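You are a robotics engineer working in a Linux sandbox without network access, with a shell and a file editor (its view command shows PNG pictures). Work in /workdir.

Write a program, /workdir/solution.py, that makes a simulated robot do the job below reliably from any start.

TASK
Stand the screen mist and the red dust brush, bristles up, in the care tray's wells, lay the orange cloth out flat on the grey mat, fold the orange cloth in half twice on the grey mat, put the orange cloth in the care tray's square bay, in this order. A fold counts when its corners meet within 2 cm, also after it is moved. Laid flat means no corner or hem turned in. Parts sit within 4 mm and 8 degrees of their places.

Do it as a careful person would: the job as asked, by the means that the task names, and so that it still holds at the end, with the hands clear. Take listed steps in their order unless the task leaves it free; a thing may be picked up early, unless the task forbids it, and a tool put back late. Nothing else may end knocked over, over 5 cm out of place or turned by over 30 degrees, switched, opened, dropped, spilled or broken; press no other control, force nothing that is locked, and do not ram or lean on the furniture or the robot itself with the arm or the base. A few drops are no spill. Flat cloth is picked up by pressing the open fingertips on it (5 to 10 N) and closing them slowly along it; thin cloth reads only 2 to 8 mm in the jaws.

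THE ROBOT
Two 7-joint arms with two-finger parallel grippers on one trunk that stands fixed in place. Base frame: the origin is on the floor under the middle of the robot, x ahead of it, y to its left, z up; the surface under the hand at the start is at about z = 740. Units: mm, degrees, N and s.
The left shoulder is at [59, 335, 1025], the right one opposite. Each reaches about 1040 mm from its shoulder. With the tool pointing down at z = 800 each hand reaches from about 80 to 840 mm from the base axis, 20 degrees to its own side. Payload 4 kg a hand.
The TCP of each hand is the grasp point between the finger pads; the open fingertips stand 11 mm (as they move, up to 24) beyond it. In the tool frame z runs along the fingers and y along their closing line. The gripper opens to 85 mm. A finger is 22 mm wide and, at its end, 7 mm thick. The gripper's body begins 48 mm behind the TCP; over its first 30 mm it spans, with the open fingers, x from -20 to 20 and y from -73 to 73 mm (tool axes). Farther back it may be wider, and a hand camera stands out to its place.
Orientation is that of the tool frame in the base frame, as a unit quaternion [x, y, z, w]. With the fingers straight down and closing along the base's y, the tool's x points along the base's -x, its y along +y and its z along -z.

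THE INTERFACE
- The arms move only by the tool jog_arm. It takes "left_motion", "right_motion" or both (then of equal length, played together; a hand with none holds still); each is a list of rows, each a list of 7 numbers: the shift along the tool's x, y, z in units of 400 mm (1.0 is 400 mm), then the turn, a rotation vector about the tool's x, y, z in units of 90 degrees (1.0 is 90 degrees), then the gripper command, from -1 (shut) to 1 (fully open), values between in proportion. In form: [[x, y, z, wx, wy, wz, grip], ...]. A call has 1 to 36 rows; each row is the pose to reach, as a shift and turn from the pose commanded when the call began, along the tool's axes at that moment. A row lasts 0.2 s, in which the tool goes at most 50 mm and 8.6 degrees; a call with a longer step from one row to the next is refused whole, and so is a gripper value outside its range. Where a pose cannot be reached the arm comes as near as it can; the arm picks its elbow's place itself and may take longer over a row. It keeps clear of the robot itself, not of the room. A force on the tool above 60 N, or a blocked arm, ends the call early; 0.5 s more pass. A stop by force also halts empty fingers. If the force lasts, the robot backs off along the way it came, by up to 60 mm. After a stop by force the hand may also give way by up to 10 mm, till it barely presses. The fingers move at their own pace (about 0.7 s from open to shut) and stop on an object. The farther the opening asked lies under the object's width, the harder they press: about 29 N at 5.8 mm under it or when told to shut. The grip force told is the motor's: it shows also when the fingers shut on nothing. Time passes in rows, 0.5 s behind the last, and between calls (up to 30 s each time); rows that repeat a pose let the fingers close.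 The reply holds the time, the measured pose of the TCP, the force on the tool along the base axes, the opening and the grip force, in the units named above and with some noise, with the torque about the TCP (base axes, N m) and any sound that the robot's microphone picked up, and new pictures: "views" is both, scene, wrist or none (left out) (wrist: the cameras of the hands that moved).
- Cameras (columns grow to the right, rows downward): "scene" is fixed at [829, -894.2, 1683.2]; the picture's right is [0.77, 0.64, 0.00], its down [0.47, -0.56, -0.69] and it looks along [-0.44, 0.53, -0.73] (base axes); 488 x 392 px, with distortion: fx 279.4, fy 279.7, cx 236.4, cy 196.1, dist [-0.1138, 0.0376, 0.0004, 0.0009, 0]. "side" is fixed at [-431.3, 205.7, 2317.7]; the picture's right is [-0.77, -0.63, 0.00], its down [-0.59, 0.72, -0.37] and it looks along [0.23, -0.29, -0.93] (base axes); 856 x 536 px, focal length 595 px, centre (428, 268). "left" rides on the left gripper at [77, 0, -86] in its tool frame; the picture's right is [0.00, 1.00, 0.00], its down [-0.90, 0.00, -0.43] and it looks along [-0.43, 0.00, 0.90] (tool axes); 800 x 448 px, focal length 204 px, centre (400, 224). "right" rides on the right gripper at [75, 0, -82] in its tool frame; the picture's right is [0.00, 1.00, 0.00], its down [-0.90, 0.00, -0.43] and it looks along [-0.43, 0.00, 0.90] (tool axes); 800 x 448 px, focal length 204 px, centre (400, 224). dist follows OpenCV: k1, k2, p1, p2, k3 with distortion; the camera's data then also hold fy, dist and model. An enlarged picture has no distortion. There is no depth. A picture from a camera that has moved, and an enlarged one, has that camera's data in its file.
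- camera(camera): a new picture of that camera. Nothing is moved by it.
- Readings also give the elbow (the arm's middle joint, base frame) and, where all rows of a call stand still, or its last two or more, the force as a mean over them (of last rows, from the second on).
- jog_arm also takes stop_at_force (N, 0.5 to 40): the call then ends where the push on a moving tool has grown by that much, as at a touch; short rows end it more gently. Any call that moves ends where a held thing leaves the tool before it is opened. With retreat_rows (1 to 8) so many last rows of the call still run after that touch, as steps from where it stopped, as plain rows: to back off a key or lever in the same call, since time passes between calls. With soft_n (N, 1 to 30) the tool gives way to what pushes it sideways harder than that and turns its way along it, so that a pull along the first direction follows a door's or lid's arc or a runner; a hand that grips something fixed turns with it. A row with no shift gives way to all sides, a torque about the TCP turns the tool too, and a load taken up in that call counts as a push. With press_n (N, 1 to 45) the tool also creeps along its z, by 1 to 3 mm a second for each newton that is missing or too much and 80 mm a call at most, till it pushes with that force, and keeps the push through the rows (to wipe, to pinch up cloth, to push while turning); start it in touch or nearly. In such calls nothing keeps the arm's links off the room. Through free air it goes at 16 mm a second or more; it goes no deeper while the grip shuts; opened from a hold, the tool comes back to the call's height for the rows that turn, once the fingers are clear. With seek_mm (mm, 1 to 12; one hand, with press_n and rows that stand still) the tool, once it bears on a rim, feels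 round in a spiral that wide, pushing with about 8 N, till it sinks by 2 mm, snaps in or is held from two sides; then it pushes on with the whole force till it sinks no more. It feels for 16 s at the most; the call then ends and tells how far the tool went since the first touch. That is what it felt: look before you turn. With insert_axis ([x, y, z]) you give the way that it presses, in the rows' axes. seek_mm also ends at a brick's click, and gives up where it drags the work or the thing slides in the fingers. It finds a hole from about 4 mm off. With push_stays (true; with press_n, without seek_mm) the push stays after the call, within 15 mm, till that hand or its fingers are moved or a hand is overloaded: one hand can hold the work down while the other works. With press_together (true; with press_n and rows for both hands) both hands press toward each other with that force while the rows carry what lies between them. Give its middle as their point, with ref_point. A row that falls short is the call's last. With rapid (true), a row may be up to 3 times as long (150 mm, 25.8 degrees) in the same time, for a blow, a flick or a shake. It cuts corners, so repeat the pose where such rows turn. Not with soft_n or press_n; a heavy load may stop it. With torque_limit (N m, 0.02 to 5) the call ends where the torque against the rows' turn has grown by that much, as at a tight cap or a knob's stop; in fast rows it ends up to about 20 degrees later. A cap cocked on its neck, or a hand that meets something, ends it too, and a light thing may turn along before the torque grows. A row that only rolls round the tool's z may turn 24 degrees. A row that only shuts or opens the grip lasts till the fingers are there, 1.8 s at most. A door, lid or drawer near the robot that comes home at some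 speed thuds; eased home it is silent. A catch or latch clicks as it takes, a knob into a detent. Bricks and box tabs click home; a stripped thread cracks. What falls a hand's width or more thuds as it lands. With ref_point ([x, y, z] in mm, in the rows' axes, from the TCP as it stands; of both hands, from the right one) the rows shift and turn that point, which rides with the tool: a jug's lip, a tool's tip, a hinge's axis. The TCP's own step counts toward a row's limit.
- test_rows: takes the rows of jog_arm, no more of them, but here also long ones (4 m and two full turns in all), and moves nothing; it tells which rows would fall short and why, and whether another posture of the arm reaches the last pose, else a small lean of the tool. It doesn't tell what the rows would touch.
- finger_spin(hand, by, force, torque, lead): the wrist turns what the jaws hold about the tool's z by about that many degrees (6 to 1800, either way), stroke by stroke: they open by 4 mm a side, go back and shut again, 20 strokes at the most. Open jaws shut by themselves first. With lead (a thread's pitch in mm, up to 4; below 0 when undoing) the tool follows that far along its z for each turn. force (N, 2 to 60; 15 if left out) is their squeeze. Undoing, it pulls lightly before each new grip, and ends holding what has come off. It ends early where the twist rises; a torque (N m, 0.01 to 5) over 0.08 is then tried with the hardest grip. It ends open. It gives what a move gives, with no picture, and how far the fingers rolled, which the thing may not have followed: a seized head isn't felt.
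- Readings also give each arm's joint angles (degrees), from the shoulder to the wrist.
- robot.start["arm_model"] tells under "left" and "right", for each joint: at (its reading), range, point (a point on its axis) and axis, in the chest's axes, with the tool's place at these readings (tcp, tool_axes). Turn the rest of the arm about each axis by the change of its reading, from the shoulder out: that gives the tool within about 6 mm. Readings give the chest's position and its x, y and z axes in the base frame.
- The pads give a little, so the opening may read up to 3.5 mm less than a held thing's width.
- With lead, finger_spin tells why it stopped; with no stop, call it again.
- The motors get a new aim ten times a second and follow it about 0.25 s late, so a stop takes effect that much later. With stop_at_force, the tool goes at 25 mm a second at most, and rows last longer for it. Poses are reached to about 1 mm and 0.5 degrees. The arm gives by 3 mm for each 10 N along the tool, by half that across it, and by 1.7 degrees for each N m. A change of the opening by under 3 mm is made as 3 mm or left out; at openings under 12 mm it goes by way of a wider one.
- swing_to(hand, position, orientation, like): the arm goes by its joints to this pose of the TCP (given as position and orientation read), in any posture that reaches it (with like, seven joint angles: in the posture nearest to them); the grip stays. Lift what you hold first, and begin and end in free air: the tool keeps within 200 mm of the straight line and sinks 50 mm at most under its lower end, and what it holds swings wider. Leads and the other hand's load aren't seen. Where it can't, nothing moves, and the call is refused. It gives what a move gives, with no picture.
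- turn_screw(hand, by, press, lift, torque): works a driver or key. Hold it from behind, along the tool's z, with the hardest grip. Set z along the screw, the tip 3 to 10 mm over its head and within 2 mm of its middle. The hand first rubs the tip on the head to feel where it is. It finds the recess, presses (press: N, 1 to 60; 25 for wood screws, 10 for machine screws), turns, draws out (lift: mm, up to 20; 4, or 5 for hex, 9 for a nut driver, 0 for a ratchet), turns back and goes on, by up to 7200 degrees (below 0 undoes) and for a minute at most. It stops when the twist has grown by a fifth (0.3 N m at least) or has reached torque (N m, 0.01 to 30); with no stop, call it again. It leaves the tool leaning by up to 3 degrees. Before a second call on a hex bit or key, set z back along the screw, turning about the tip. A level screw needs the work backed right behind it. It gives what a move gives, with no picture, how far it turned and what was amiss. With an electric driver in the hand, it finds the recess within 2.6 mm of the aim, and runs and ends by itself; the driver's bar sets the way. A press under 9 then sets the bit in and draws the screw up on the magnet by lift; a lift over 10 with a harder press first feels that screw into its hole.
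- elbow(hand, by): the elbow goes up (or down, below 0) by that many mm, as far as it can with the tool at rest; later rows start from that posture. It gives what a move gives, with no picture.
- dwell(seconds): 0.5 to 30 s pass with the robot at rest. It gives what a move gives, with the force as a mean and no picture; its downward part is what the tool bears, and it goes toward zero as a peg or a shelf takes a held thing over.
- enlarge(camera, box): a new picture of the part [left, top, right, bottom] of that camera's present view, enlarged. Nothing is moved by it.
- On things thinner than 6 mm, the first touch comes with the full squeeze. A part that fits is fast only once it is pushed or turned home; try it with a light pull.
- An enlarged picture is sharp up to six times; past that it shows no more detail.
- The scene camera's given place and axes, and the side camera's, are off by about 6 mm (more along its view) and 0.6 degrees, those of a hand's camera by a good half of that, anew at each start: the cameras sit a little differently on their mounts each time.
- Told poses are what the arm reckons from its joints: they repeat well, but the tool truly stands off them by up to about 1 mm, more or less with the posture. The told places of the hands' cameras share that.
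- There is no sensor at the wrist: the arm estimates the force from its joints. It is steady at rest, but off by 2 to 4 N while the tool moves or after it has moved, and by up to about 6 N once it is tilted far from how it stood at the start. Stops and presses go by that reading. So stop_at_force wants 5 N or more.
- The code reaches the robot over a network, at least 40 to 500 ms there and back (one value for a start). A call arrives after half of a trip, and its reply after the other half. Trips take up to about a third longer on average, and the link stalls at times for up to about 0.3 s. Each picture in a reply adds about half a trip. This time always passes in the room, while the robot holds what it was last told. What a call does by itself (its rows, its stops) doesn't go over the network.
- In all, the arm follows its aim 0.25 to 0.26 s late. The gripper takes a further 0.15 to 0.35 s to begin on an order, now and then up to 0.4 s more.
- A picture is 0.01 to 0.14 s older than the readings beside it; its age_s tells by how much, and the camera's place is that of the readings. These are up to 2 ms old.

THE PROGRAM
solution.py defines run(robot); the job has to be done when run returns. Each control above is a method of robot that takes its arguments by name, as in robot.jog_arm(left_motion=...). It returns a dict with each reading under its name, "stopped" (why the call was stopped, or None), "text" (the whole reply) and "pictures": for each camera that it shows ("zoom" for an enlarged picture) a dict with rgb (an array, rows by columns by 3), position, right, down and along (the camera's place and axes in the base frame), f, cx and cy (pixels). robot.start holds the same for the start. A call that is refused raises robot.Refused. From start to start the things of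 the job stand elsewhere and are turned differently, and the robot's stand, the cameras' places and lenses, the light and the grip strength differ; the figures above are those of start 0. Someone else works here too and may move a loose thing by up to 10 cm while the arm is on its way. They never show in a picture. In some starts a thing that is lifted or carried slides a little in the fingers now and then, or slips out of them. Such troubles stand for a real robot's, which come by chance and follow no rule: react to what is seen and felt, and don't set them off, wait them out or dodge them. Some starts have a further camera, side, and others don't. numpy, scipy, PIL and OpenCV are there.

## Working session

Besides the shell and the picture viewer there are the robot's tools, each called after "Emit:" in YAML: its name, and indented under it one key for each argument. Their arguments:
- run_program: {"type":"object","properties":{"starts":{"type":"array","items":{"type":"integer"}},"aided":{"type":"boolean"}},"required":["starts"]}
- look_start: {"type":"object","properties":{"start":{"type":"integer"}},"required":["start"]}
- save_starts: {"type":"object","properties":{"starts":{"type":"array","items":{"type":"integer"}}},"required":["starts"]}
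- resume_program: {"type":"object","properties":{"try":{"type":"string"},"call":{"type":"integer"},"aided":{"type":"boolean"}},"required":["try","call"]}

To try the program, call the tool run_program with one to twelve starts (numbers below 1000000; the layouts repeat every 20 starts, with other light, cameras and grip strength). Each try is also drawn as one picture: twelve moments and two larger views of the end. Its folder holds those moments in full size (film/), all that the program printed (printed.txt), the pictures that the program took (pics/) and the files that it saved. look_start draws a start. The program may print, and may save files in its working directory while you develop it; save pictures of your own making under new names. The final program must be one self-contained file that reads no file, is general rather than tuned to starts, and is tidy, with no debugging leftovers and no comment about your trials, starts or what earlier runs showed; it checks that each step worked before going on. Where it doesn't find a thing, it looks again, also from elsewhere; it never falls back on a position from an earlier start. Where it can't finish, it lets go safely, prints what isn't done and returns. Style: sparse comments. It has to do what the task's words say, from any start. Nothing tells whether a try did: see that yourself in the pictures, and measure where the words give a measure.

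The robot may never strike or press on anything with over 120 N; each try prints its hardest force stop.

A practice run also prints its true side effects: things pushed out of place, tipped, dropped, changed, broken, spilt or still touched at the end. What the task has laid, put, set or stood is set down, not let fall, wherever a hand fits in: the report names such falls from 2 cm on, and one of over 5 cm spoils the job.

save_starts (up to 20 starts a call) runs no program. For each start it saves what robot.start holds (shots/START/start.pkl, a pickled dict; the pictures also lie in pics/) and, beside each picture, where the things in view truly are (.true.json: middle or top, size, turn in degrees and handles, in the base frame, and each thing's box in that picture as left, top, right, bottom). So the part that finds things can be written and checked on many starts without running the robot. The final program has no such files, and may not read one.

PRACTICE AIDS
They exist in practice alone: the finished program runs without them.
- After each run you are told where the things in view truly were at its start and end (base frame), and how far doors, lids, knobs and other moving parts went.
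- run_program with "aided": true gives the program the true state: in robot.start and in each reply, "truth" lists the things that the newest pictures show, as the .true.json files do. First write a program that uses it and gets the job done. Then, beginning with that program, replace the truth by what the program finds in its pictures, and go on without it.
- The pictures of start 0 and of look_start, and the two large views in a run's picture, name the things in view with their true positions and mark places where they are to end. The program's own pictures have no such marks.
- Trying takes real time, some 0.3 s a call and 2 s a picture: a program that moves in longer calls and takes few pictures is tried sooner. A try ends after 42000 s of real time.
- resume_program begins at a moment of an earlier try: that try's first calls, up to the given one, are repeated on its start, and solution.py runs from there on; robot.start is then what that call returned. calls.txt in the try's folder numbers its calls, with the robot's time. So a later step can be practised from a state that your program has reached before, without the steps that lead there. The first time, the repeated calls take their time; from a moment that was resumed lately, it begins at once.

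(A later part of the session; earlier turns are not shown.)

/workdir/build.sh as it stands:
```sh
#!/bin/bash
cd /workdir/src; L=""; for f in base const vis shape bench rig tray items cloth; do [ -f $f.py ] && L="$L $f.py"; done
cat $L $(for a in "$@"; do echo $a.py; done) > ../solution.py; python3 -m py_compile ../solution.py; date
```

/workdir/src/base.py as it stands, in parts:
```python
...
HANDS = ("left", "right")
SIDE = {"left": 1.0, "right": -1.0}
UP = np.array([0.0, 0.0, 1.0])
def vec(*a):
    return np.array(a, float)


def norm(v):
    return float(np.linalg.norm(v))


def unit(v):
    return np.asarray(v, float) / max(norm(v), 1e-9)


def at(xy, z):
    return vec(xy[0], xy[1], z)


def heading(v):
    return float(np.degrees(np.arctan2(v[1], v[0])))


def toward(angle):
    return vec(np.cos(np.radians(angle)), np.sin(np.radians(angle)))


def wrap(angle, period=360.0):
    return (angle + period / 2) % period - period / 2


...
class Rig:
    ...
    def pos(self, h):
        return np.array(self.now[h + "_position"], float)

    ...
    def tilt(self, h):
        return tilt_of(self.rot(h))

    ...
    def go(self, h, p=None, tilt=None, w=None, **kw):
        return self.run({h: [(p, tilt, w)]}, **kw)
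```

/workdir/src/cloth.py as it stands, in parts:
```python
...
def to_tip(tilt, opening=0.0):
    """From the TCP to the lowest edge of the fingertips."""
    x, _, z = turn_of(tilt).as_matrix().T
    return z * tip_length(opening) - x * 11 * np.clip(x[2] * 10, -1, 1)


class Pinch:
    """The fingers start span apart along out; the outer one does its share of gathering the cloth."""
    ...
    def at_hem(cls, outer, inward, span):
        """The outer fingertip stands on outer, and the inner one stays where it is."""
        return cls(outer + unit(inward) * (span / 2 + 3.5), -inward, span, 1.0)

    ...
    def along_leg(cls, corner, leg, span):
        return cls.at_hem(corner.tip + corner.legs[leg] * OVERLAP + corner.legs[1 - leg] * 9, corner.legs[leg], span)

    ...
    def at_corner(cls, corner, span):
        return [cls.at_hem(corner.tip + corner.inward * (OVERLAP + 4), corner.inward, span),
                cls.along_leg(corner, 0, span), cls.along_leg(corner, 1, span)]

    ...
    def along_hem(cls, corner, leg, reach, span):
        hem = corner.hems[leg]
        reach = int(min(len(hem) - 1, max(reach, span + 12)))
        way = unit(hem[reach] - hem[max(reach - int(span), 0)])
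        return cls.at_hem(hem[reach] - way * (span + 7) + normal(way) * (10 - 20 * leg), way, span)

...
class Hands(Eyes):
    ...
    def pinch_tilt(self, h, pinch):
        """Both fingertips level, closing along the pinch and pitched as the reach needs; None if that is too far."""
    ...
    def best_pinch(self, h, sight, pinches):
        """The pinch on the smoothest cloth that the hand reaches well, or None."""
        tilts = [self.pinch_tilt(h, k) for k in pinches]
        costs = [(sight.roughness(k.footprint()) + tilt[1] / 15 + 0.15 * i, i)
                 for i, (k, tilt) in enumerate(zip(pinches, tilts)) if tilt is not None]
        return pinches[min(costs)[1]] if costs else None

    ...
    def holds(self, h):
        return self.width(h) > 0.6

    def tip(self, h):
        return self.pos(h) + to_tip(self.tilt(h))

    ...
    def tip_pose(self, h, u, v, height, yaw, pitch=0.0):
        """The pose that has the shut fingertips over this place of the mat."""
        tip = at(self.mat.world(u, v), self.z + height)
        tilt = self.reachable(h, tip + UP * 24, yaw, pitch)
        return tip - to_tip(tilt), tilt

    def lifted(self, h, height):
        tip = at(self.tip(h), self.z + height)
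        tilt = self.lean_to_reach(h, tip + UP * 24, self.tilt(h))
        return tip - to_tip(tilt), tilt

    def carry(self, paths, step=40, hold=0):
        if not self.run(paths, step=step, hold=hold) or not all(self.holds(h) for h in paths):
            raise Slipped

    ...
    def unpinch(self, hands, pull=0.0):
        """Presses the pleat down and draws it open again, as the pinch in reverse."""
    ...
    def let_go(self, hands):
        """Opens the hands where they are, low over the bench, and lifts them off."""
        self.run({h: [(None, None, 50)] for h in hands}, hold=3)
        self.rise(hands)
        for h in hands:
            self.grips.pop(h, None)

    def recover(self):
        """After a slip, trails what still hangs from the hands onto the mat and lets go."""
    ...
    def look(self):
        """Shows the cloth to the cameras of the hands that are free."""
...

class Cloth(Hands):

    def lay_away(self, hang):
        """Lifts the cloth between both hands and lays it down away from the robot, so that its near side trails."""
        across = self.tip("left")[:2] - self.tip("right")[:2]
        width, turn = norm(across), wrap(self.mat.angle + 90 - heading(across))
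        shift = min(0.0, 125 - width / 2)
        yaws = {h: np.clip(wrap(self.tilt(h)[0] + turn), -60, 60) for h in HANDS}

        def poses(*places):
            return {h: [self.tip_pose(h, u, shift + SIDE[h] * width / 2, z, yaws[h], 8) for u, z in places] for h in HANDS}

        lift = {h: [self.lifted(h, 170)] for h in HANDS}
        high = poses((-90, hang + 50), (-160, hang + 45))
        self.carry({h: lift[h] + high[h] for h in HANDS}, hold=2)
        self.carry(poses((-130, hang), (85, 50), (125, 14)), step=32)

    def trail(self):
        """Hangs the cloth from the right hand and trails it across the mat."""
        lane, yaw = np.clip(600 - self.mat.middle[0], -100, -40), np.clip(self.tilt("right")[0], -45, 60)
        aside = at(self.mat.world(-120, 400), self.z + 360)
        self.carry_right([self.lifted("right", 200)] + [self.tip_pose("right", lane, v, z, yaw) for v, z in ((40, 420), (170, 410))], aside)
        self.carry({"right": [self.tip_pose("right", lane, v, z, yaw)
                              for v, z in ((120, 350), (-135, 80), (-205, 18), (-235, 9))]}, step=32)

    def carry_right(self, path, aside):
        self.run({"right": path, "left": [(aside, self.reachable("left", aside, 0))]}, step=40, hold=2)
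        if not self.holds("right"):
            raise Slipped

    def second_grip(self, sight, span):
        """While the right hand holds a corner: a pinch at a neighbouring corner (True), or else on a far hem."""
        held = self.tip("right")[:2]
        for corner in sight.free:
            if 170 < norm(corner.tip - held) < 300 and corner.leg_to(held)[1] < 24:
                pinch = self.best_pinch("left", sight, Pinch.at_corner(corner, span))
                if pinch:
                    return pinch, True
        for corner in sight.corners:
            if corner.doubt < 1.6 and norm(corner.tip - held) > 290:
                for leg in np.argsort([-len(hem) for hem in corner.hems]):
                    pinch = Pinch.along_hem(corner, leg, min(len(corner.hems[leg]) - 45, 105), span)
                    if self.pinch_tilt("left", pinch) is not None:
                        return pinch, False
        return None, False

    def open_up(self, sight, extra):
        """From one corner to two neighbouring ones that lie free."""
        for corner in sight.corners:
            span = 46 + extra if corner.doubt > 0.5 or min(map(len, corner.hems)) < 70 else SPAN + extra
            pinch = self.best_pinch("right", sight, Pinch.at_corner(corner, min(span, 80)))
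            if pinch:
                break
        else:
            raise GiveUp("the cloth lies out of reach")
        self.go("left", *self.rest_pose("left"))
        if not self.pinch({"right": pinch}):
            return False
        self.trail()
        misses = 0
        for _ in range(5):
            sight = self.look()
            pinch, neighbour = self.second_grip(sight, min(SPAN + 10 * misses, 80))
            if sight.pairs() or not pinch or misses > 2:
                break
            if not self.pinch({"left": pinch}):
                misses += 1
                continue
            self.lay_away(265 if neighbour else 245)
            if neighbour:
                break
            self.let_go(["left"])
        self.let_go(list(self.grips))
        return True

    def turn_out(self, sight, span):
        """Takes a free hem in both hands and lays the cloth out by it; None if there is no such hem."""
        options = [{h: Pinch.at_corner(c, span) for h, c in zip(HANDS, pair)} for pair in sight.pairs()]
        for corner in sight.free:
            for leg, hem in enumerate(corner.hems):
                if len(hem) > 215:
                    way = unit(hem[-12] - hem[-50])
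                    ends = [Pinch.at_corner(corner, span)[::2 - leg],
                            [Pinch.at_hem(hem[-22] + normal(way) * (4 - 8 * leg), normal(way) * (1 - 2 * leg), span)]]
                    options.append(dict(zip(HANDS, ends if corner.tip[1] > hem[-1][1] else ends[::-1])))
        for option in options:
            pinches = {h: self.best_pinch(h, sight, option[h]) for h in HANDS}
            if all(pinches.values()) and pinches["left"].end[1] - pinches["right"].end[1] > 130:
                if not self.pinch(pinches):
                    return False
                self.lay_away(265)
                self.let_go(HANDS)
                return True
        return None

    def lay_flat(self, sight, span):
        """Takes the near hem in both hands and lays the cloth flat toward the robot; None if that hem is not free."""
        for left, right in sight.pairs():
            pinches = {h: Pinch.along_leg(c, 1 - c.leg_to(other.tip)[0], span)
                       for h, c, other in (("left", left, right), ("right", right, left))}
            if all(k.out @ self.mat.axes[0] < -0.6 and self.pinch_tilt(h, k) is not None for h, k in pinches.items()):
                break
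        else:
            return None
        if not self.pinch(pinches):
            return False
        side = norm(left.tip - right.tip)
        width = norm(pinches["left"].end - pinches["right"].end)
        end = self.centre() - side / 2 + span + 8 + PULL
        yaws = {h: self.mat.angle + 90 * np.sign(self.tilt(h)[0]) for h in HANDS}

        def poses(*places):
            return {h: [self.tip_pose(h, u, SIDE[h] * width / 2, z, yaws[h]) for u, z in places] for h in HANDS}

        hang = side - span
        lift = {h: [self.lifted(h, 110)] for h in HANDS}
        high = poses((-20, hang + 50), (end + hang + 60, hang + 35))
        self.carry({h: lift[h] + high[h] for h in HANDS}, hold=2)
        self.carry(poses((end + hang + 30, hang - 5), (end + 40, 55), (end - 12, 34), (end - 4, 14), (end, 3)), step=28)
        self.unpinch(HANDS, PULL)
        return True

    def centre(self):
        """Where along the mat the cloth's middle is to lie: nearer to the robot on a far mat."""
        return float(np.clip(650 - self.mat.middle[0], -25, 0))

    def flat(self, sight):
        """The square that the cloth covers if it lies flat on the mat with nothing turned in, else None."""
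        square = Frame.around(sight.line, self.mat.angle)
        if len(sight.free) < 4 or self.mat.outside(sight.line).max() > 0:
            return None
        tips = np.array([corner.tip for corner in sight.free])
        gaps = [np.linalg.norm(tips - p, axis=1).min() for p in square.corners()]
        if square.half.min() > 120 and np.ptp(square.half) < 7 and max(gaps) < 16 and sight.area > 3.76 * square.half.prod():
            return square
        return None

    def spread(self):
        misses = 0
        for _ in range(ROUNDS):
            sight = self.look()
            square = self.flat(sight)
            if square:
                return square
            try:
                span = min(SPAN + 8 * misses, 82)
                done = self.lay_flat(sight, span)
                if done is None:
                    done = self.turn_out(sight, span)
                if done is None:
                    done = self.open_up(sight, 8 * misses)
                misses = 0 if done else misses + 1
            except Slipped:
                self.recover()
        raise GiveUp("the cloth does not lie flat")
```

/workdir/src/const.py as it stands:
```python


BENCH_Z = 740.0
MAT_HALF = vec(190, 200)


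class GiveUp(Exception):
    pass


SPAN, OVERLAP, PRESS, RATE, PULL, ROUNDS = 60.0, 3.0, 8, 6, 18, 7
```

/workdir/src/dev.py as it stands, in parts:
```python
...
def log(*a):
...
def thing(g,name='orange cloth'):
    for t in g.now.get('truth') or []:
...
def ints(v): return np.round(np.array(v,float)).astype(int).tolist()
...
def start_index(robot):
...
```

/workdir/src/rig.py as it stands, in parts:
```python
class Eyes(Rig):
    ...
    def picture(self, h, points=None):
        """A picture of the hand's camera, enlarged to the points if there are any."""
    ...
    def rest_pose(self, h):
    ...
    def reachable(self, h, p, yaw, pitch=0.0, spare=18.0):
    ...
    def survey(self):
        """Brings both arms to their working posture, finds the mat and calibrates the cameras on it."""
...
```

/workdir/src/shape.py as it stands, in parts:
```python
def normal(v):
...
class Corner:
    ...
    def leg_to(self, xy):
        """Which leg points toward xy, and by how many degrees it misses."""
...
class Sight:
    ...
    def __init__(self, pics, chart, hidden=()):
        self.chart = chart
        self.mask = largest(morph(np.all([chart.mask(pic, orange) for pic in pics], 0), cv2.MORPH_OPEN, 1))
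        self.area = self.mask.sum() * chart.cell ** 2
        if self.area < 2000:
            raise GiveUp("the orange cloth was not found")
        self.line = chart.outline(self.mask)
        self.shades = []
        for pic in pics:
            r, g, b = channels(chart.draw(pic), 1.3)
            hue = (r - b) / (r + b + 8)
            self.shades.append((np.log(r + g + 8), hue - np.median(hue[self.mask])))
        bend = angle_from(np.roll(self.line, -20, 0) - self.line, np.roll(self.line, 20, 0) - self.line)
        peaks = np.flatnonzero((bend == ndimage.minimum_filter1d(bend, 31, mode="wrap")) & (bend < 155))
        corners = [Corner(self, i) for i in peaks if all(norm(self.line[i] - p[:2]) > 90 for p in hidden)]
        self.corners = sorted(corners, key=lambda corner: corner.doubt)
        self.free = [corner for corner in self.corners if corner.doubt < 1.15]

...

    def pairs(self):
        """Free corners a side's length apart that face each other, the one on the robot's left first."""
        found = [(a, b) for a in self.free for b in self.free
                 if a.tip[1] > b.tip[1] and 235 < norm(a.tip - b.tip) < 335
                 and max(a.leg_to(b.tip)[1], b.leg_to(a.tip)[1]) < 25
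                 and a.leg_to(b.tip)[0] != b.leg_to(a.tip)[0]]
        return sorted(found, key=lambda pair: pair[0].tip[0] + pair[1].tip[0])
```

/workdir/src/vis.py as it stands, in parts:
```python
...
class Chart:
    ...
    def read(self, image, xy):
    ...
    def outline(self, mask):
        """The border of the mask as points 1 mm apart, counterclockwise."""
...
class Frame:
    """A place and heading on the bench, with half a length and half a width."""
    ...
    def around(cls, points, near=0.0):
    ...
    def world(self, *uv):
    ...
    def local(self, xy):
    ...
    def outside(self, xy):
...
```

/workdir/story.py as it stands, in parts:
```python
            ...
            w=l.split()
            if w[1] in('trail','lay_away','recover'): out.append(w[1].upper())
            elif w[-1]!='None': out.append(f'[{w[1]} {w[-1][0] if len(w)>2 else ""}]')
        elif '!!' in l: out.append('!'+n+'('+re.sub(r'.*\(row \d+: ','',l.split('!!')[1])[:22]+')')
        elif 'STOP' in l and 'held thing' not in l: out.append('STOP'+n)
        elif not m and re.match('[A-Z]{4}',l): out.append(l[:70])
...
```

```bash
cd /workdir && python3 - <<'E'
import re
s=open('src/shape.py').read()
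i=s.index('    def pairs(self):')
s=s[:i]+'''    def pairs(self):
        """Corners that may be neighbours, the likeliest first; of each two, the one on the robot's left first."""
        found = []
        for a in self.corners:
            for b in self.corners:
                gap = norm(a.tip - b.tip)
                if a.tip[1] - b.tip[1] > 120 and 160 < gap < 350:
                    off = (self.line - a.tip) @ normal(unit(b.tip - a.tip))
                    found.append((min(a.doubt, 3) + min(b.doubt, 3) + abs(gap - 280) / 40 + min(off.max(), -off.min()) / 20
                                  + (a.leg_to(b.tip)[1] + b.leg_to(a.tip)[1]) / 50, a, b))
        return [(a, b) for _, a, b in sorted(found, key=lambda item: item[0])]

    def tip_toward(self, way):
        return self.line[np.argmax(self.line @ way)]


def free_hem(a, b):
    """Whether both corners lie free, a side's length apart, and face each other."""
    return (max(a.doubt, b.doubt) < 1.3 and 235 < norm(a.tip - b.tip) < 320
            and max(a.leg_to(b.tip)[1], b.leg_to(a.tip)[1]) < 25 and a.leg_to(b.tip)[0] != b.leg_to(a.tip)[0])
'''
s=s.replace("        self.line = chart.outline(self.mask)\n","        self.open = self.area / CLOTH ** 2\n        self.line = chart.outline(self.mask)\n")
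open('src/shape.py','w').write(s)
c=open('src/const.py').read()
c=c.replace("MAT_HALF = vec(190, 200)\n","MAT_HALF = vec(190, 200)\nCLOTH = 290.0\n").replace("SPAN, OVERLAP, PRESS, RATE, PULL, ROUNDS = 60.0, 3.0, 8, 6, 18, 7","SPAN, OVERLAP, PRESS, RATE, PULL, ROUNDS = 58.0, 3.0, 9, 6, 18, 30\nTAUT, STROKE, BEYOND = 6, 6, 15")
open('src/const.py','w').write(c)
s=open('src/cloth.py').read()
i=s.index('class Cloth(Hands):')
s=s[:i]+'''class Cloth(Hands):

    def stretch(self):
        """Draws the hands apart until the cloth between them is taut, and tells how far apart that is."""
        across = self.tip("left") - self.tip("right")
        more = unit(across) * max(400 - norm(across), 20) / 2
        self.run({h: [(self.pos(h) + SIDE[h] * more,)] for h in HANDS}, step=3, stop_at_force=TAUT)
        if not all(self.holds(h) for h in HANDS):
            raise Slipped
        return norm(self.tip("left") - self.tip("right"))

    def lay_away(self):
        """Lifts the cloth between both hands and lays it down away from the robot, so that its near side trails."""
        across = self.tip("left")[:2] - self.tip("right")[:2]
        turn = wrap(self.mat.angle + 90 - heading(across))
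        yaws = {h: np.clip(wrap(self.tilt(h)[0] + turn), -60, 60) for h in HANDS}

        def poses(width, *places):
            shift = min(0.0, 135 - width / 2)
            return {h: [self.tip_pose(h, u, shift + SIDE[h] * width / 2, z, yaws[h], 8) for u, z in places] for h in HANDS}

        high = poses(max(norm(across), 190), (-90, 315), (-150, 315))
        self.carry({h: [self.lifted(h, 170)] + high[h] for h in HANDS}, hold=1)
        self.carry(poses(self.stretch() - 10, (-130, 265), (85, 50), (125, 14)), step=32)

    def trail(self):
        """Hangs the cloth from the right hand and trails it across the mat."""
        lane, yaw = np.clip(600 - self.mat.middle[0], -100, -40), np.clip(self.tilt("right")[0], -45, 60)
        aside = at(self.mat.world(-120, 400), self.z + 360)
        path = [self.lifted("right", 200)] + [self.tip_pose("right", lane, v, z, yaw) for v, z in ((40, 420), (170, 410))]
        self.run({"right": path, "left": [(aside, self.reachable("left", aside, 0))]}, step=40, hold=2)
        if not self.holds("right"):
            raise Slipped
        self.carry({"right": [self.tip_pose("right", lane, v, z, yaw)
                              for v, z in ((120, 350), (-135, 80), (-205, 18), (-235, 9))]}, step=32)

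    def second_grip(self, sight, span, spent):
        """While the right hand holds a corner: a pinch at a neighbouring corner (True), or else at the far end."""
        held = self.tip("right")[:2]
        corners = [c for c in sight.corners if norm(c.tip - held) > 150 and all(norm(c.tip - p) > 90 for p in spent)]

        def unlike_neighbour(c):
            return min(c.doubt, 3) + max(0.0, abs(norm(c.tip - held) - 250) - 50) / 25 + c.leg_to(held)[1] / 25

        for corner in sorted(corners, key=unlike_neighbour):
            pinch = self.best_pinch("left", sight, Pinch.at_corner(corner, span))
            if pinch and (spent or unlike_neighbour(corner) < 2.0):
                return pinch, True
        for corner in sorted(corners, key=lambda c: 25 * min(c.doubt, 3) - norm(c.tip - held)):
            for leg in np.argsort([-len(hem) for hem in corner.hems]):
                if corner.doubt < 1.8 and len(corner.hems[leg]) > 95:
                    pinch = Pinch.along_hem(corner, leg, min(len(corner.hems[leg]) - 35, 115), span)
                    if self.pinch_tilt("left", pinch) is not None:
                        return pinch, False
            pinch = self.best_pinch("left", sight, Pinch.at_corner(corner, span))
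            if pinch:
                return pinch, False
        return None, False

    def open_up(self, sight, extra):
        """From one corner to two neighbouring ones."""
        middle = sight.line.mean(0)
        for corner in sorted(sight.corners, key=lambda c: min(c.doubt, 3) - norm(c.tip - middle) / 60):
            span = 46 + extra if corner.doubt > 0.5 or min(map(len, corner.hems)) < 70 else SPAN + extra
            pinch = self.best_pinch("right", sight, Pinch.at_corner(corner, min(span, 80)))
            if pinch:
                break
        else:
            raise GiveUp("the cloth lies out of reach")
        aside = at(self.mat.world(-120, 400), self.z + 360)
        self.go("left", aside, self.reachable("left", aside, 0))
        if not self.pinch({"right": pinch}):
            return False
        self.trail()
        misses, spent = 0, []
        while misses < 3:
            sight = self.look()
            pinch, neighbour = self.second_grip(sight, min(SPAN - 6 + 10 * misses, 80), spent)
            if not pinch or (spent and sight.open > 0.64):
                break
            if not self.pinch({"left": pinch}):
                misses += 1
                continue
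            self.lay_away()
            if neighbour:
                break
            spent = [self.tip("left")[:2]]
            self.let_go(["left"])
        self.let_go(list(self.grips))
        return True

    def turn_out(self, sight, span):
        """Takes two corners in both hands and lays the cloth out by them; None if it shows no such two."""
        for pair in sight.pairs():
            pinches = {h: self.best_pinch(h, sight, Pinch.at_corner(c, span)) for h, c in zip(HANDS, pair)}
            if all(pinches.values()) and pinches["left"].end[1] - pinches["right"].end[1] > 110:
                if not self.pinch(pinches):
                    return False
                self.lay_away()
                self.let_go(HANDS)
                return True
        return None

    def lay_flat(self, sight, span):
        """Takes the near hem in both hands and lays the cloth flat toward the robot; None if that hem is not free."""
        for left, right in sight.pairs():
            pinches = {h: Pinch.along_leg(c, 1 - c.leg_to(other.tip)[0], span)
                       for h, c, other in (("left", left, right), ("right", right, left))}
            if free_hem(left, right) and all(k.out @ self.mat.axes[0] < -0.6 and self.pinch_tilt(h, k) is not None
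                                             for h, k in pinches.items()):
                break
        else:
            return None
        if not self.pinch(pinches):
            return False
        end = self.centre() - CLOTH / 2 + span + 8 + PULL
        yaws = {h: self.mat.angle + 90 * np.sign(self.tilt(h)[0]) for h in HANDS}

        def poses(width, *places):
            return {h: [self.tip_pose(h, u, SIDE[h] * width / 2, z, yaws[h]) for u, z in places] for h in HANDS}

        hang = CLOTH - span
        high = poses(norm(pinches["left"].end - pinches["right"].end), (-60, hang + 55))
        self.carry({h: [self.lifted(h, 110)] + high[h] for h in HANDS})
        width = self.stretch() - 8
        self.carry(poses(width, (end + hang + 60, hang + 35)), hold=2)
        self.carry(poses(width, (end + hang + 30, hang - 5), (end + 40, 55), (end - 12, 34), (end - 4, 14), (end, 3)), step=28)
        self.unpinch(HANDS, PULL)
        return True

    def slide(self, strokes, press):
        """Presses the shut fingertips down at the start of each stroke and draws them along to its end."""
        tilts = {h: self.reachable(h, at(max(ends, key=lambda p: norm(p - self.arms[h].shoulder[:2])), self.z + 24), 0)
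                 for h, ends in strokes.items()}

        def pose(h, height):
            return at(strokes[h][0], self.z + height) - to_tip(tilts[h]), tilts[h], 0

        done = (self.run({h: [pose(h, 70), pose(h, 30)] for h in strokes})
                and self.run({h: [pose(h, 5)] for h in strokes}, step=15))
        if done:
            self.run({h: [(None,)] * 4 + [(self.pos(h) + at(b - a, 0),)] for h, (a, b) in strokes.items()},
                     step=7, press_n=press)
        self.run({h: [(self.pos(h) + UP * 60,)] for h in strokes}, step=25)
        return done

    def smooth(self, sight):
        """Strokes the cloth out to its corners, the hands drawing against each other."""
        square = Frame.around(sight.line, self.mat.angle)
        for turn in (135, 45):
            way = toward(square.angle + turn)
            tips = {h: sight.tip_toward(way * SIDE[h]) for h in HANDS}
            way = unit(tips["left"] - tips["right"])
            slack = max(0.0, CLOTH * 2 ** 0.5 - norm(tips["left"] - tips["right"]))
            self.slide({h: (tips[h] - way * SIDE[h] * 80, tips[h] + way * SIDE[h] * (slack / 2 + BEYOND)) for h in HANDS},
                       STROKE)

    def centre(self):
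        """Where along the mat the cloth's middle is to lie: nearer to the robot on a far mat."""
        return float(np.clip(650 - self.mat.middle[0], -25, 0))

    def flat(self, sight):
        """The square that the cloth covers if it lies flat on the mat with nothing turned in, else None."""
        square = Frame.around(sight.line, self.mat.angle)
        if len(sight.free) < 4 or self.mat.outside(sight.line).max() > 0:
            return None
        tips = np.array([corner.tip for corner in sight.free])
        gaps = [np.linalg.norm(tips - p, axis=1).min() for p in square.corners()]
        if square.half.min() > 135 and np.ptp(square.half) < 7 and max(gaps) < 16 and sight.area > 3.76 * square.half.prod():
            return square
        return None

    def spread(self):
        misses, stroked = 0, []
        for _ in range(ROUNDS):
            sight = self.look()
            square = self.flat(sight)
            if square:
                return square
            square = Frame.around(sight.line, self.mat.angle)
            if (sight.open > 0.72 and sight.area > 3.2 * square.half.prod() and abs(square.angle - self.mat.angle) < 30
                    and len(stroked) < 3 and all(sight.open > before + 0.02 for before in stroked)):
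                stroked.append(sight.open)
                self.smooth(sight)
                continue
            stroked = []
            try:
                span = min(SPAN + 8 * misses, 82)
                done = self.lay_flat(sight, span)
                if done is None and sight.open > 0.42:
                    done = self.turn_out(sight, span)
                if done is None:
                    done = self.open_up(sight, 8 * misses)
                misses = 0 if done else misses + 1
            except Slipped:
                self.recover()
        raise GiveUp("the cloth does not lie flat")
'''
open('src/cloth.py','w').write(s)
E
cat > src/exp9.py <<'E'

def _wrap(cls,name,before=None):
    f=getattr(cls,name)
    def wrapped(self,*a,**k):
        if before: before(self,*a,**k)
        r=f(self,*a,**k); log('>>',name,r if isinstance(r,(bool,type(None))) else int(r) if isinstance(r,float) else '')
        return r
    setattr(cls,name,wrapped)
def _pb(self,pinches,**k):
    for h,p in pinches.items(): log('   PINCH',h,'start',ints(p.start),'out',int(heading(p.out)),'span',p.span,'share',p.share,'tilt',self.pinch_tilt(h,p))
_wrap(Hands,'pinch',_pb)
for n in('lay_flat','turn_out','open_up','lay_away','trail','smooth','stretch'): _wrap(Cloth,n)
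_wrap(Hands,'recover')
_flat=Cloth.flat
def _fl(self,sight):
    r=_flat(self,sight); t=thing(self); sq=Frame.around(sight.line,self.mat.angle)
    log('OPEN %d/%d'%(100*sight.open,100*t['lies_open']),'*' if r else '')
    if self.now['time_s']>CAP+40 and not r:
        if t['lies_open']>0.85: return sq
        raise GiveUp('cap')
    if self.now['time_s']>CAP-40 and t['lies_open']>0.92: return sq
    return r
Cloth.flat=_fl
CAP=240
def close_up(g,hands=HANDS):
    for h in hands: g.picture(h)

def lay_ridge(g,hands,place,yaws,way,hang,length):
    """place(h,s) -> (u,v) at s along the drag"""
    def poses(*ps): return {h:[g.tip_pose(h,*place(h,s),z,yaws[h]) for s,z in ps] for h in hands}
    g.carry({h:[g.lifted(h,hang+5)] for h in hands},step=20)
    g.carry(poses((-length-35,hang+25)),step=25,hold=1)
    close_up(g,hands)
    g.carry(poses((-length-15,hang-5),(-35,30),(-10,10),(0,5)),step=20)
    close_up(g,hands)
    d=at(way,0)
    g.run({h:[(g.pos(h)+d*w/2,None,w) for w in(10,20,30,40,50)]+[(g.pos(h)+d*25,),(g.pos(h)+d*45+UP*18,),(g.pos(h)+d*55+UP*50,)] for h in hands},step=12)
    for h in hands: del g.grips[h]

def folds(g,sq,i):
    m=g.mat; FS=(46.,56.,66.)[i%3]
    for n in range(3):
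        span=FS+6*n
        pk={h:Pinch(sq.world(0,SIDE[h]*(sq.half[1]-16)),sq.axes[0],span) for h in HANDS}
        if g.pinch(pk): break
        sq=Frame.around(g.look().line,m.angle)
    else: return
    close_up(g)
    w=norm(pk['left'].end-pk['right'].end); hang=sq.half[0]-span/2
    try:
        yaws={h:m.angle+90*np.sign(g.tilt(h)[0]) for h in HANDS}
        lay_ridge(g,HANDS,lambda h,s:(g.centre()-70-s,SIDE[h]*w/2),yaws,-m.axes[0],hang,hang)
        s=g.look(); st=Frame.around(s.line,m.angle); log('FOLD1',ints(st.middle),int(st.angle),ints(st.half))
        if i%2:
            d=st.axes[0]*(10 if i%4==1 else -10)
            g.slide({h:(st.world(20,SIDE[h]*110),st.world(20,SIDE[h]*110)+d) for h in HANDS},4)
            s=g.look(); st=Frame.around(s.line,m.angle); log('SHIFT',ints(st.middle),int(st.angle),ints(st.half))
        g.go('right',*g.rest_pose('right'))
        for n in range(3):
            span=FS+6*n
            pk=Pinch(st.world((0,15,-10)[i//4%3],0),st.axes[1],span)
            if g.pinch({'left':pk}): break
            st=Frame.around(g.look().line,m.angle); g.go('right',*g.rest_pose('right'))
        else: return
        close_up(g,['left'])
        hang=st.half[1]-span/2; u=m.local(pk.end)[0]
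        lay_ridge(g,['left'],lambda h,s:(u,70+s),{'left':m.angle},m.axes[1],hang,hang)
        s=g.look(); st=Frame.around(s.line,m.angle); log('FOLD2',ints(st.middle),int(st.angle),ints(st.half))
        g.go('right',*g.rest_pose('right'))
        pk=Pinch.at_hem(st.world(0,st.half[1]+(6,-6)[i%2]),-st.axes[1],(46,60)[i//2%2])
        if not g.pinch({'left':pk}): return
        close_up(g,['left'])
        hang=2*st.half[1]-pk.span
        lay_ridge(g,['left'],lambda h,s:(u+60,70+s),{'left':m.angle},m.axes[1],hang,hang)
        s=g.look()
    except Slipped:
        g.recover(); g.look()

def run(robot):
    global TAUT,STROKE,BEYOND
    g = Cloth(robot); k=start_index(robot)
    i={0:0,1:1,3:2,4:3,5:4,6:5,8:6,11:7,12:8,14:9,16:10,19:11}.get(k,0)
    TAUT=(5,7)[i%2]; STROKE=(4,7)[i//2%2]; BEYOND=(15,-12,15)[i//4]
    log('VAR',i,TAUT,STROKE,BEYOND)
    g.survey()
    try: sq=g.spread()
    except GiveUp as e: log('GIVEUP',e); return
    log('FLAT',ints(sq.middle),int(sq.angle),ints(sq.half))
    folds(g,sq,i)
E
sed -i "s/if w\[1\] in('trail','lay_away','recover'): out.append(w\[1\].upper())/if w[1] in('trail','lay_away','recover','smooth'): out.append(w[1].upper())\n            elif w[1]=='stretch': out.append('<'+w[2]+'>')/" story.py
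sed -i "s/elif 'STOP' in l and 'held thing' not in l/elif 'STOP' in l and 'held thing' not in l and 'stretch' not in l/" story.py
./build.sh dev exp9 guard; cat mock.py | head -70
```

```text
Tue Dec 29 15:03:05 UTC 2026
"""Kinematic stand-in for smoke tests: flat rendering, no physics."""
import sys,os,pickle,json,glob,runpy,numpy as np,cv2
from scipy.spatial.transform import Rotation as R
class Robot:
    class Refused(Exception): pass
    def __init__(s,k,ns):
        s.start=pickle.load(open(f'/workdir/shots/{k}/start.pkl','rb')); T={}
        for f in glob.glob(f'/workdir/shots/{k}/pics/*.true.json'):
            for t in json.load(open(f))['things']: T[t['name']]=t
        s.T=T; s.start['truth']=list(T.values()); s.ns=ns
        s.p={h:np.array(s.start[h+'_position']) for h in('left','right')}
        s.r={h:R.from_quat(s.start[h+'_orientation']) for h in s.p}; s.w={h:85. for h in s.p}; s.t=0
        s.cam={h:{k:s.r[h].inv().apply(np.array(s.start['pictures'][h][k])-(s.p[h] if k=='position' else 0)) for k in('position','right','down','along')} for h in s.p}
        s.arm={h:ns['Arm'](s.start,h) for h in s.p}
        c=np.array(T['orange cloth']['centre'][:2]); s.poly=c+np.array([[-80,0],[0,-110],[80,0],[0,110]])
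        m=np.array(T['grey mat']['top'][:2]); s.m=m
        mode=os.environ.get('CLOTH',''); s.heap=s.poly; s.npic=0
        if mode=='flat': s.poly=m+np.array([[-1,-1],[1,-1],[1,1],[-1,1]])*148
        if mode=='half': s.poly=m+np.array([[-1,-1],[0,-1],[0,1],[-1,1]])*148
        if mode=='kite': s.poly=m+np.array([[-40,-250],[50,60],[-40,140],[-130,60]])
    def reply(s,pics=None):
        d={'stopped':None,'text':'','time_s':round(s.t,1),'truth':s.start['truth'],'pictures':pics or {}}
        for h in s.p:
            d.update({h+'_position':s.p[h].tolist(),h+'_orientation':s.r[h].as_quat().tolist(),h+'_grip_width':max(s.w[h],float(os.environ.get('W',2))),h+'_grip_force':0,h+'_contact_force':[0,0,0],h+'_joint angles':[0,25,0,90,0,65,0]})
        return d
    def jog_arm(s,**kw):
        for h in s.p:
            rows=kw.get(h+'_motion')
            if rows is None: continue
            rows=np.array(rows); assert len(rows)<=36
            st=np.diff(np.vstack([np.zeros(7),rows]),axis=0); rr=R.from_rotvec(np.vstack([np.zeros(3),rows[:,3:6]])*90,degrees=True)
            if np.linalg.norm(st[:,:3],axis=1).max()*400>50.01 or np.degrees((rr[:-1].inv()*rr[1:]).magnitude()).max()>8.6: print('refused'); raise s.Refused('step')
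            P=s.p[h]+s.r[h].apply(rows[:,:3]*400); Rs=s.r[h]*rr[1:]
            for i in sorted({len(rows)//3,2*len(rows)//3,len(rows)-1}):
                q,miss=s.arm[h].posture(P[i],s.ns['tilt_of'](Rs[i]))
                if miss>2: print('UNREACHABLE',h,P[i].round(),s.ns['tilt_of'](Rs[i]).round(),q.round(),round(miss))
            s.p[h]=P[-1]; s.r[h]=Rs[-1]; s.w[h]=(rows[-1,6]+1)*42.5; n=len(rows)
        s.t+=n*.2+.7
        return s.reply()
    def swing_to(s,hand,position,orientation,like=None):
        s.p[hand]=np.array(position); s.r[hand]=R.from_quat(orientation); s.t+=8; return s.reply()
    def dwell(s,seconds): s.t+=seconds; return s.reply()
    def elbow(s,hand,by): return s.reply()
    def render(s,h,f,cx,cy):
        p={k:s.r[h].apply(v)+(s.p[h] if k=='position' else 0) for k,v in s.cam[h].items()}; p.update(f=f,cx=cx,cy=cy)
        v,u=np.mgrid[:448,:800]+.5; d=p['along']+((u-cx)/f)[...,None]*p['right']+((v-cy)/f)[...,None]*p['down']
        xy=(p['position']+d*(740-p['position'][2])/np.minimum(d[...,2:],-1e-3))[...,:2]; q=xy-s.m
        im=np.full((448,800,3),(110,100,90),np.uint8)
        im[(q[...,0]>-222)&(q[...,0]<480)&(q[...,1]<455)&(q[...,1]>-1400)]=(50,95,72)
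        im[(abs(q[...,0])<190)&(abs(q[...,1])<200)]=(125,125,128)
        ins=np.ones((448,800),bool)
        s.npic+=1; poly=s.heap if s.npic<=int(os.environ.get('NH',9)) else s.poly
        for a,b in zip(poly,np.roll(poly,-1,0)): ins&=(b[0]-a[0])*(xy[...,1]-a[1])-(b[1]-a[1])*(xy[...,0]-a[0])>0
        im[ins]=(170,85,30); p['rgb']=im; return p
    def camera(s,camera): return s.reply({camera:s.render(camera,204.5,400,224)})
    def enlarge(s,camera,box):
        k=min(800/(box[2]-box[0]),448/(box[3]-box[1]))
        return s.reply({'zoom':s.render(camera,204.5*k,400-((box[0]+box[2])/2-400)*k,224-((box[1]+box[3])/2-224)*k)})
os.makedirs('/workdir/tmp/mock',exist_ok=True); os.chdir('/workdir/tmp/mock')
for k in sys.argv[1:]:
    for f in glob.glob('*'): os.remove(f)
    ns=runpy.run_path('/workdir/solution.py'); print('start',k); r=Robot(int(k),ns); ns['run'](r); print('sim time',round(r.t))
    if os.path.exists('log.txt'): os.system("grep -A30 CRASH log.txt")
```

```bash
cd /workdir && (CLOTH=flat NH=11 timeout 280 python3 mock.py 14 6 2>&1 | tail -20) & (cd /workdir; sleep 1; mkdir -p tmp/m2; sed 's#tmp/mock#tmp/m2#g' mock.py > tmp/mock2.py; CLOTH=half NH=9 timeout 280 python3 tmp/mock2.py 15 2>&1 | tail -20); wait; grep -v '^#' /workdir/tmp/mock/log.txt | cut -c1-120 | head -40
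```

```text
start 15
sim time 28
start 14
sim time 170
start 6
sim time 170
VAR 5 7 4 -12
OPEN 20/24 
>> lay_flat None
   PINCH right start [411, -221] out 90 span 46 share 1.0 tilt [0.39122634 0.         0.        ]
>> pinch True
>> trail None
   PINCH left start [442, -345] out -126 span 52.0 share 1.0 tilt [-36.20752522  14.           0.        ]
>> pinch True
>> stretch 400
>> lay_away None
>> open_up True
OPEN 103/24 *
FLAT [518, 5] 0 [147, 147]
   PINCH left start [518, 136] out 0 span 66.0 share 0.5 tilt [-90.   0.   0.]
   PINCH right start [518, -126] out 0 span 66.0 share 0.5 tilt [90.  0.  0.]
>> pinch True
FOLD1 [518, 5] 0 [147, 147]
SHIFT [518, 5] 0 [147, 147]
   PINCH left start [533, 5] out 90 span 66.0 share 0.5 tilt [-1.42108547e-14  0.00000000e+00  0.00000000e+00]
>> pinch True
FOLD2 [518, 5] 0 [147, 147]
   PINCH left start [518, 120] out 90 span 46 share 1.0 tilt [3.19744231e-14 0.00000000e+00 0.00000000e+00]
>> pinch True
```

```bash
cd /workdir && grep -v '^#' tmp/m2/log.txt | head; sed -i 's/s.poly=m+np.array(\[\[-1,-1\],\[0,-1\],\[0,1\],\[-1,1\]\])\*148/s.poly=m+np.array([[-1,-1],[float(os.environ.get("X",0)),-1],[float(os.environ.get("X",0)),1],[-1,1]])*148/' mock.py;  sed 's#tmp/mock#tmp/m2#g' mock.py > tmp/mock2.py; (X=0.8 CLOTH=half NH=11 timeout 280 python3 tmp/mock2.py 14 2>&1 | sort | uniq | tail) & X=0.2 CLOTH=half NH=11 timeout 280 python3 mock.py 6 | sort | uniq | tail; wait;  grep -v '^#' tmp/m2/log.txt | cut -c1-100| sed -n 12,30p; grep -v '^#' tmp/mock/log.txt | cut -c1-100| sed -n 12,24p
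```

```text
VAR 0 5 4 15
GIVEUP the orange cloth was not found
sim time 280
start 6
sim time 306
start 14
OPEN 93/22 
>> smooth None
OPEN 93/22 
   PINCH left start [607, 143] out 179 span 58.0 share 1.0 tilt [-90.00411792   0.           0.     
   PINCH right start [607, -133] out -179 span 58.0 share 1.0 tilt [90.23621648  0.          0.     
>> pinch True
>> stretch 400
>> lay_flat True
OPEN 93/22 
>> smooth None
OPEN 93/22 
   PINCH left start [607, 143] out 179 span 58.0 share 1.0 tilt [-90.00411792   0.           0.     
   PINCH right start [607, -133] out -179 span 58.0 share 1.0 tilt [90.23621648  0.          0.     
>> pinch True
>> stretch 400
>> lay_flat True
OPEN 93/22 
>> smooth None
OPEN 93/22 
>> pinch True
>> stretch 400
>> lay_away None
>> open_up True
OPEN 62/24 
   PINCH left start [407, 143] out 179 span 58.0 share 1.0 tilt [-90.16872032   0.           0.     
   PINCH right start [407, -133] out 179 span 58.0 share 1.0 tilt [89.55076879  0.          0.      
>> pinch True
>> stretch 400
>> lay_flat True
OPEN 62/24 
   PINCH left start [407, 143] out 179 span 58.0 share 1.0 tilt [-90.16872032   0.           0.     
   PINCH right start [407, -133] out 179 span 58.0 share 1.0 tilt [89.55076879  0.          0.      
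```

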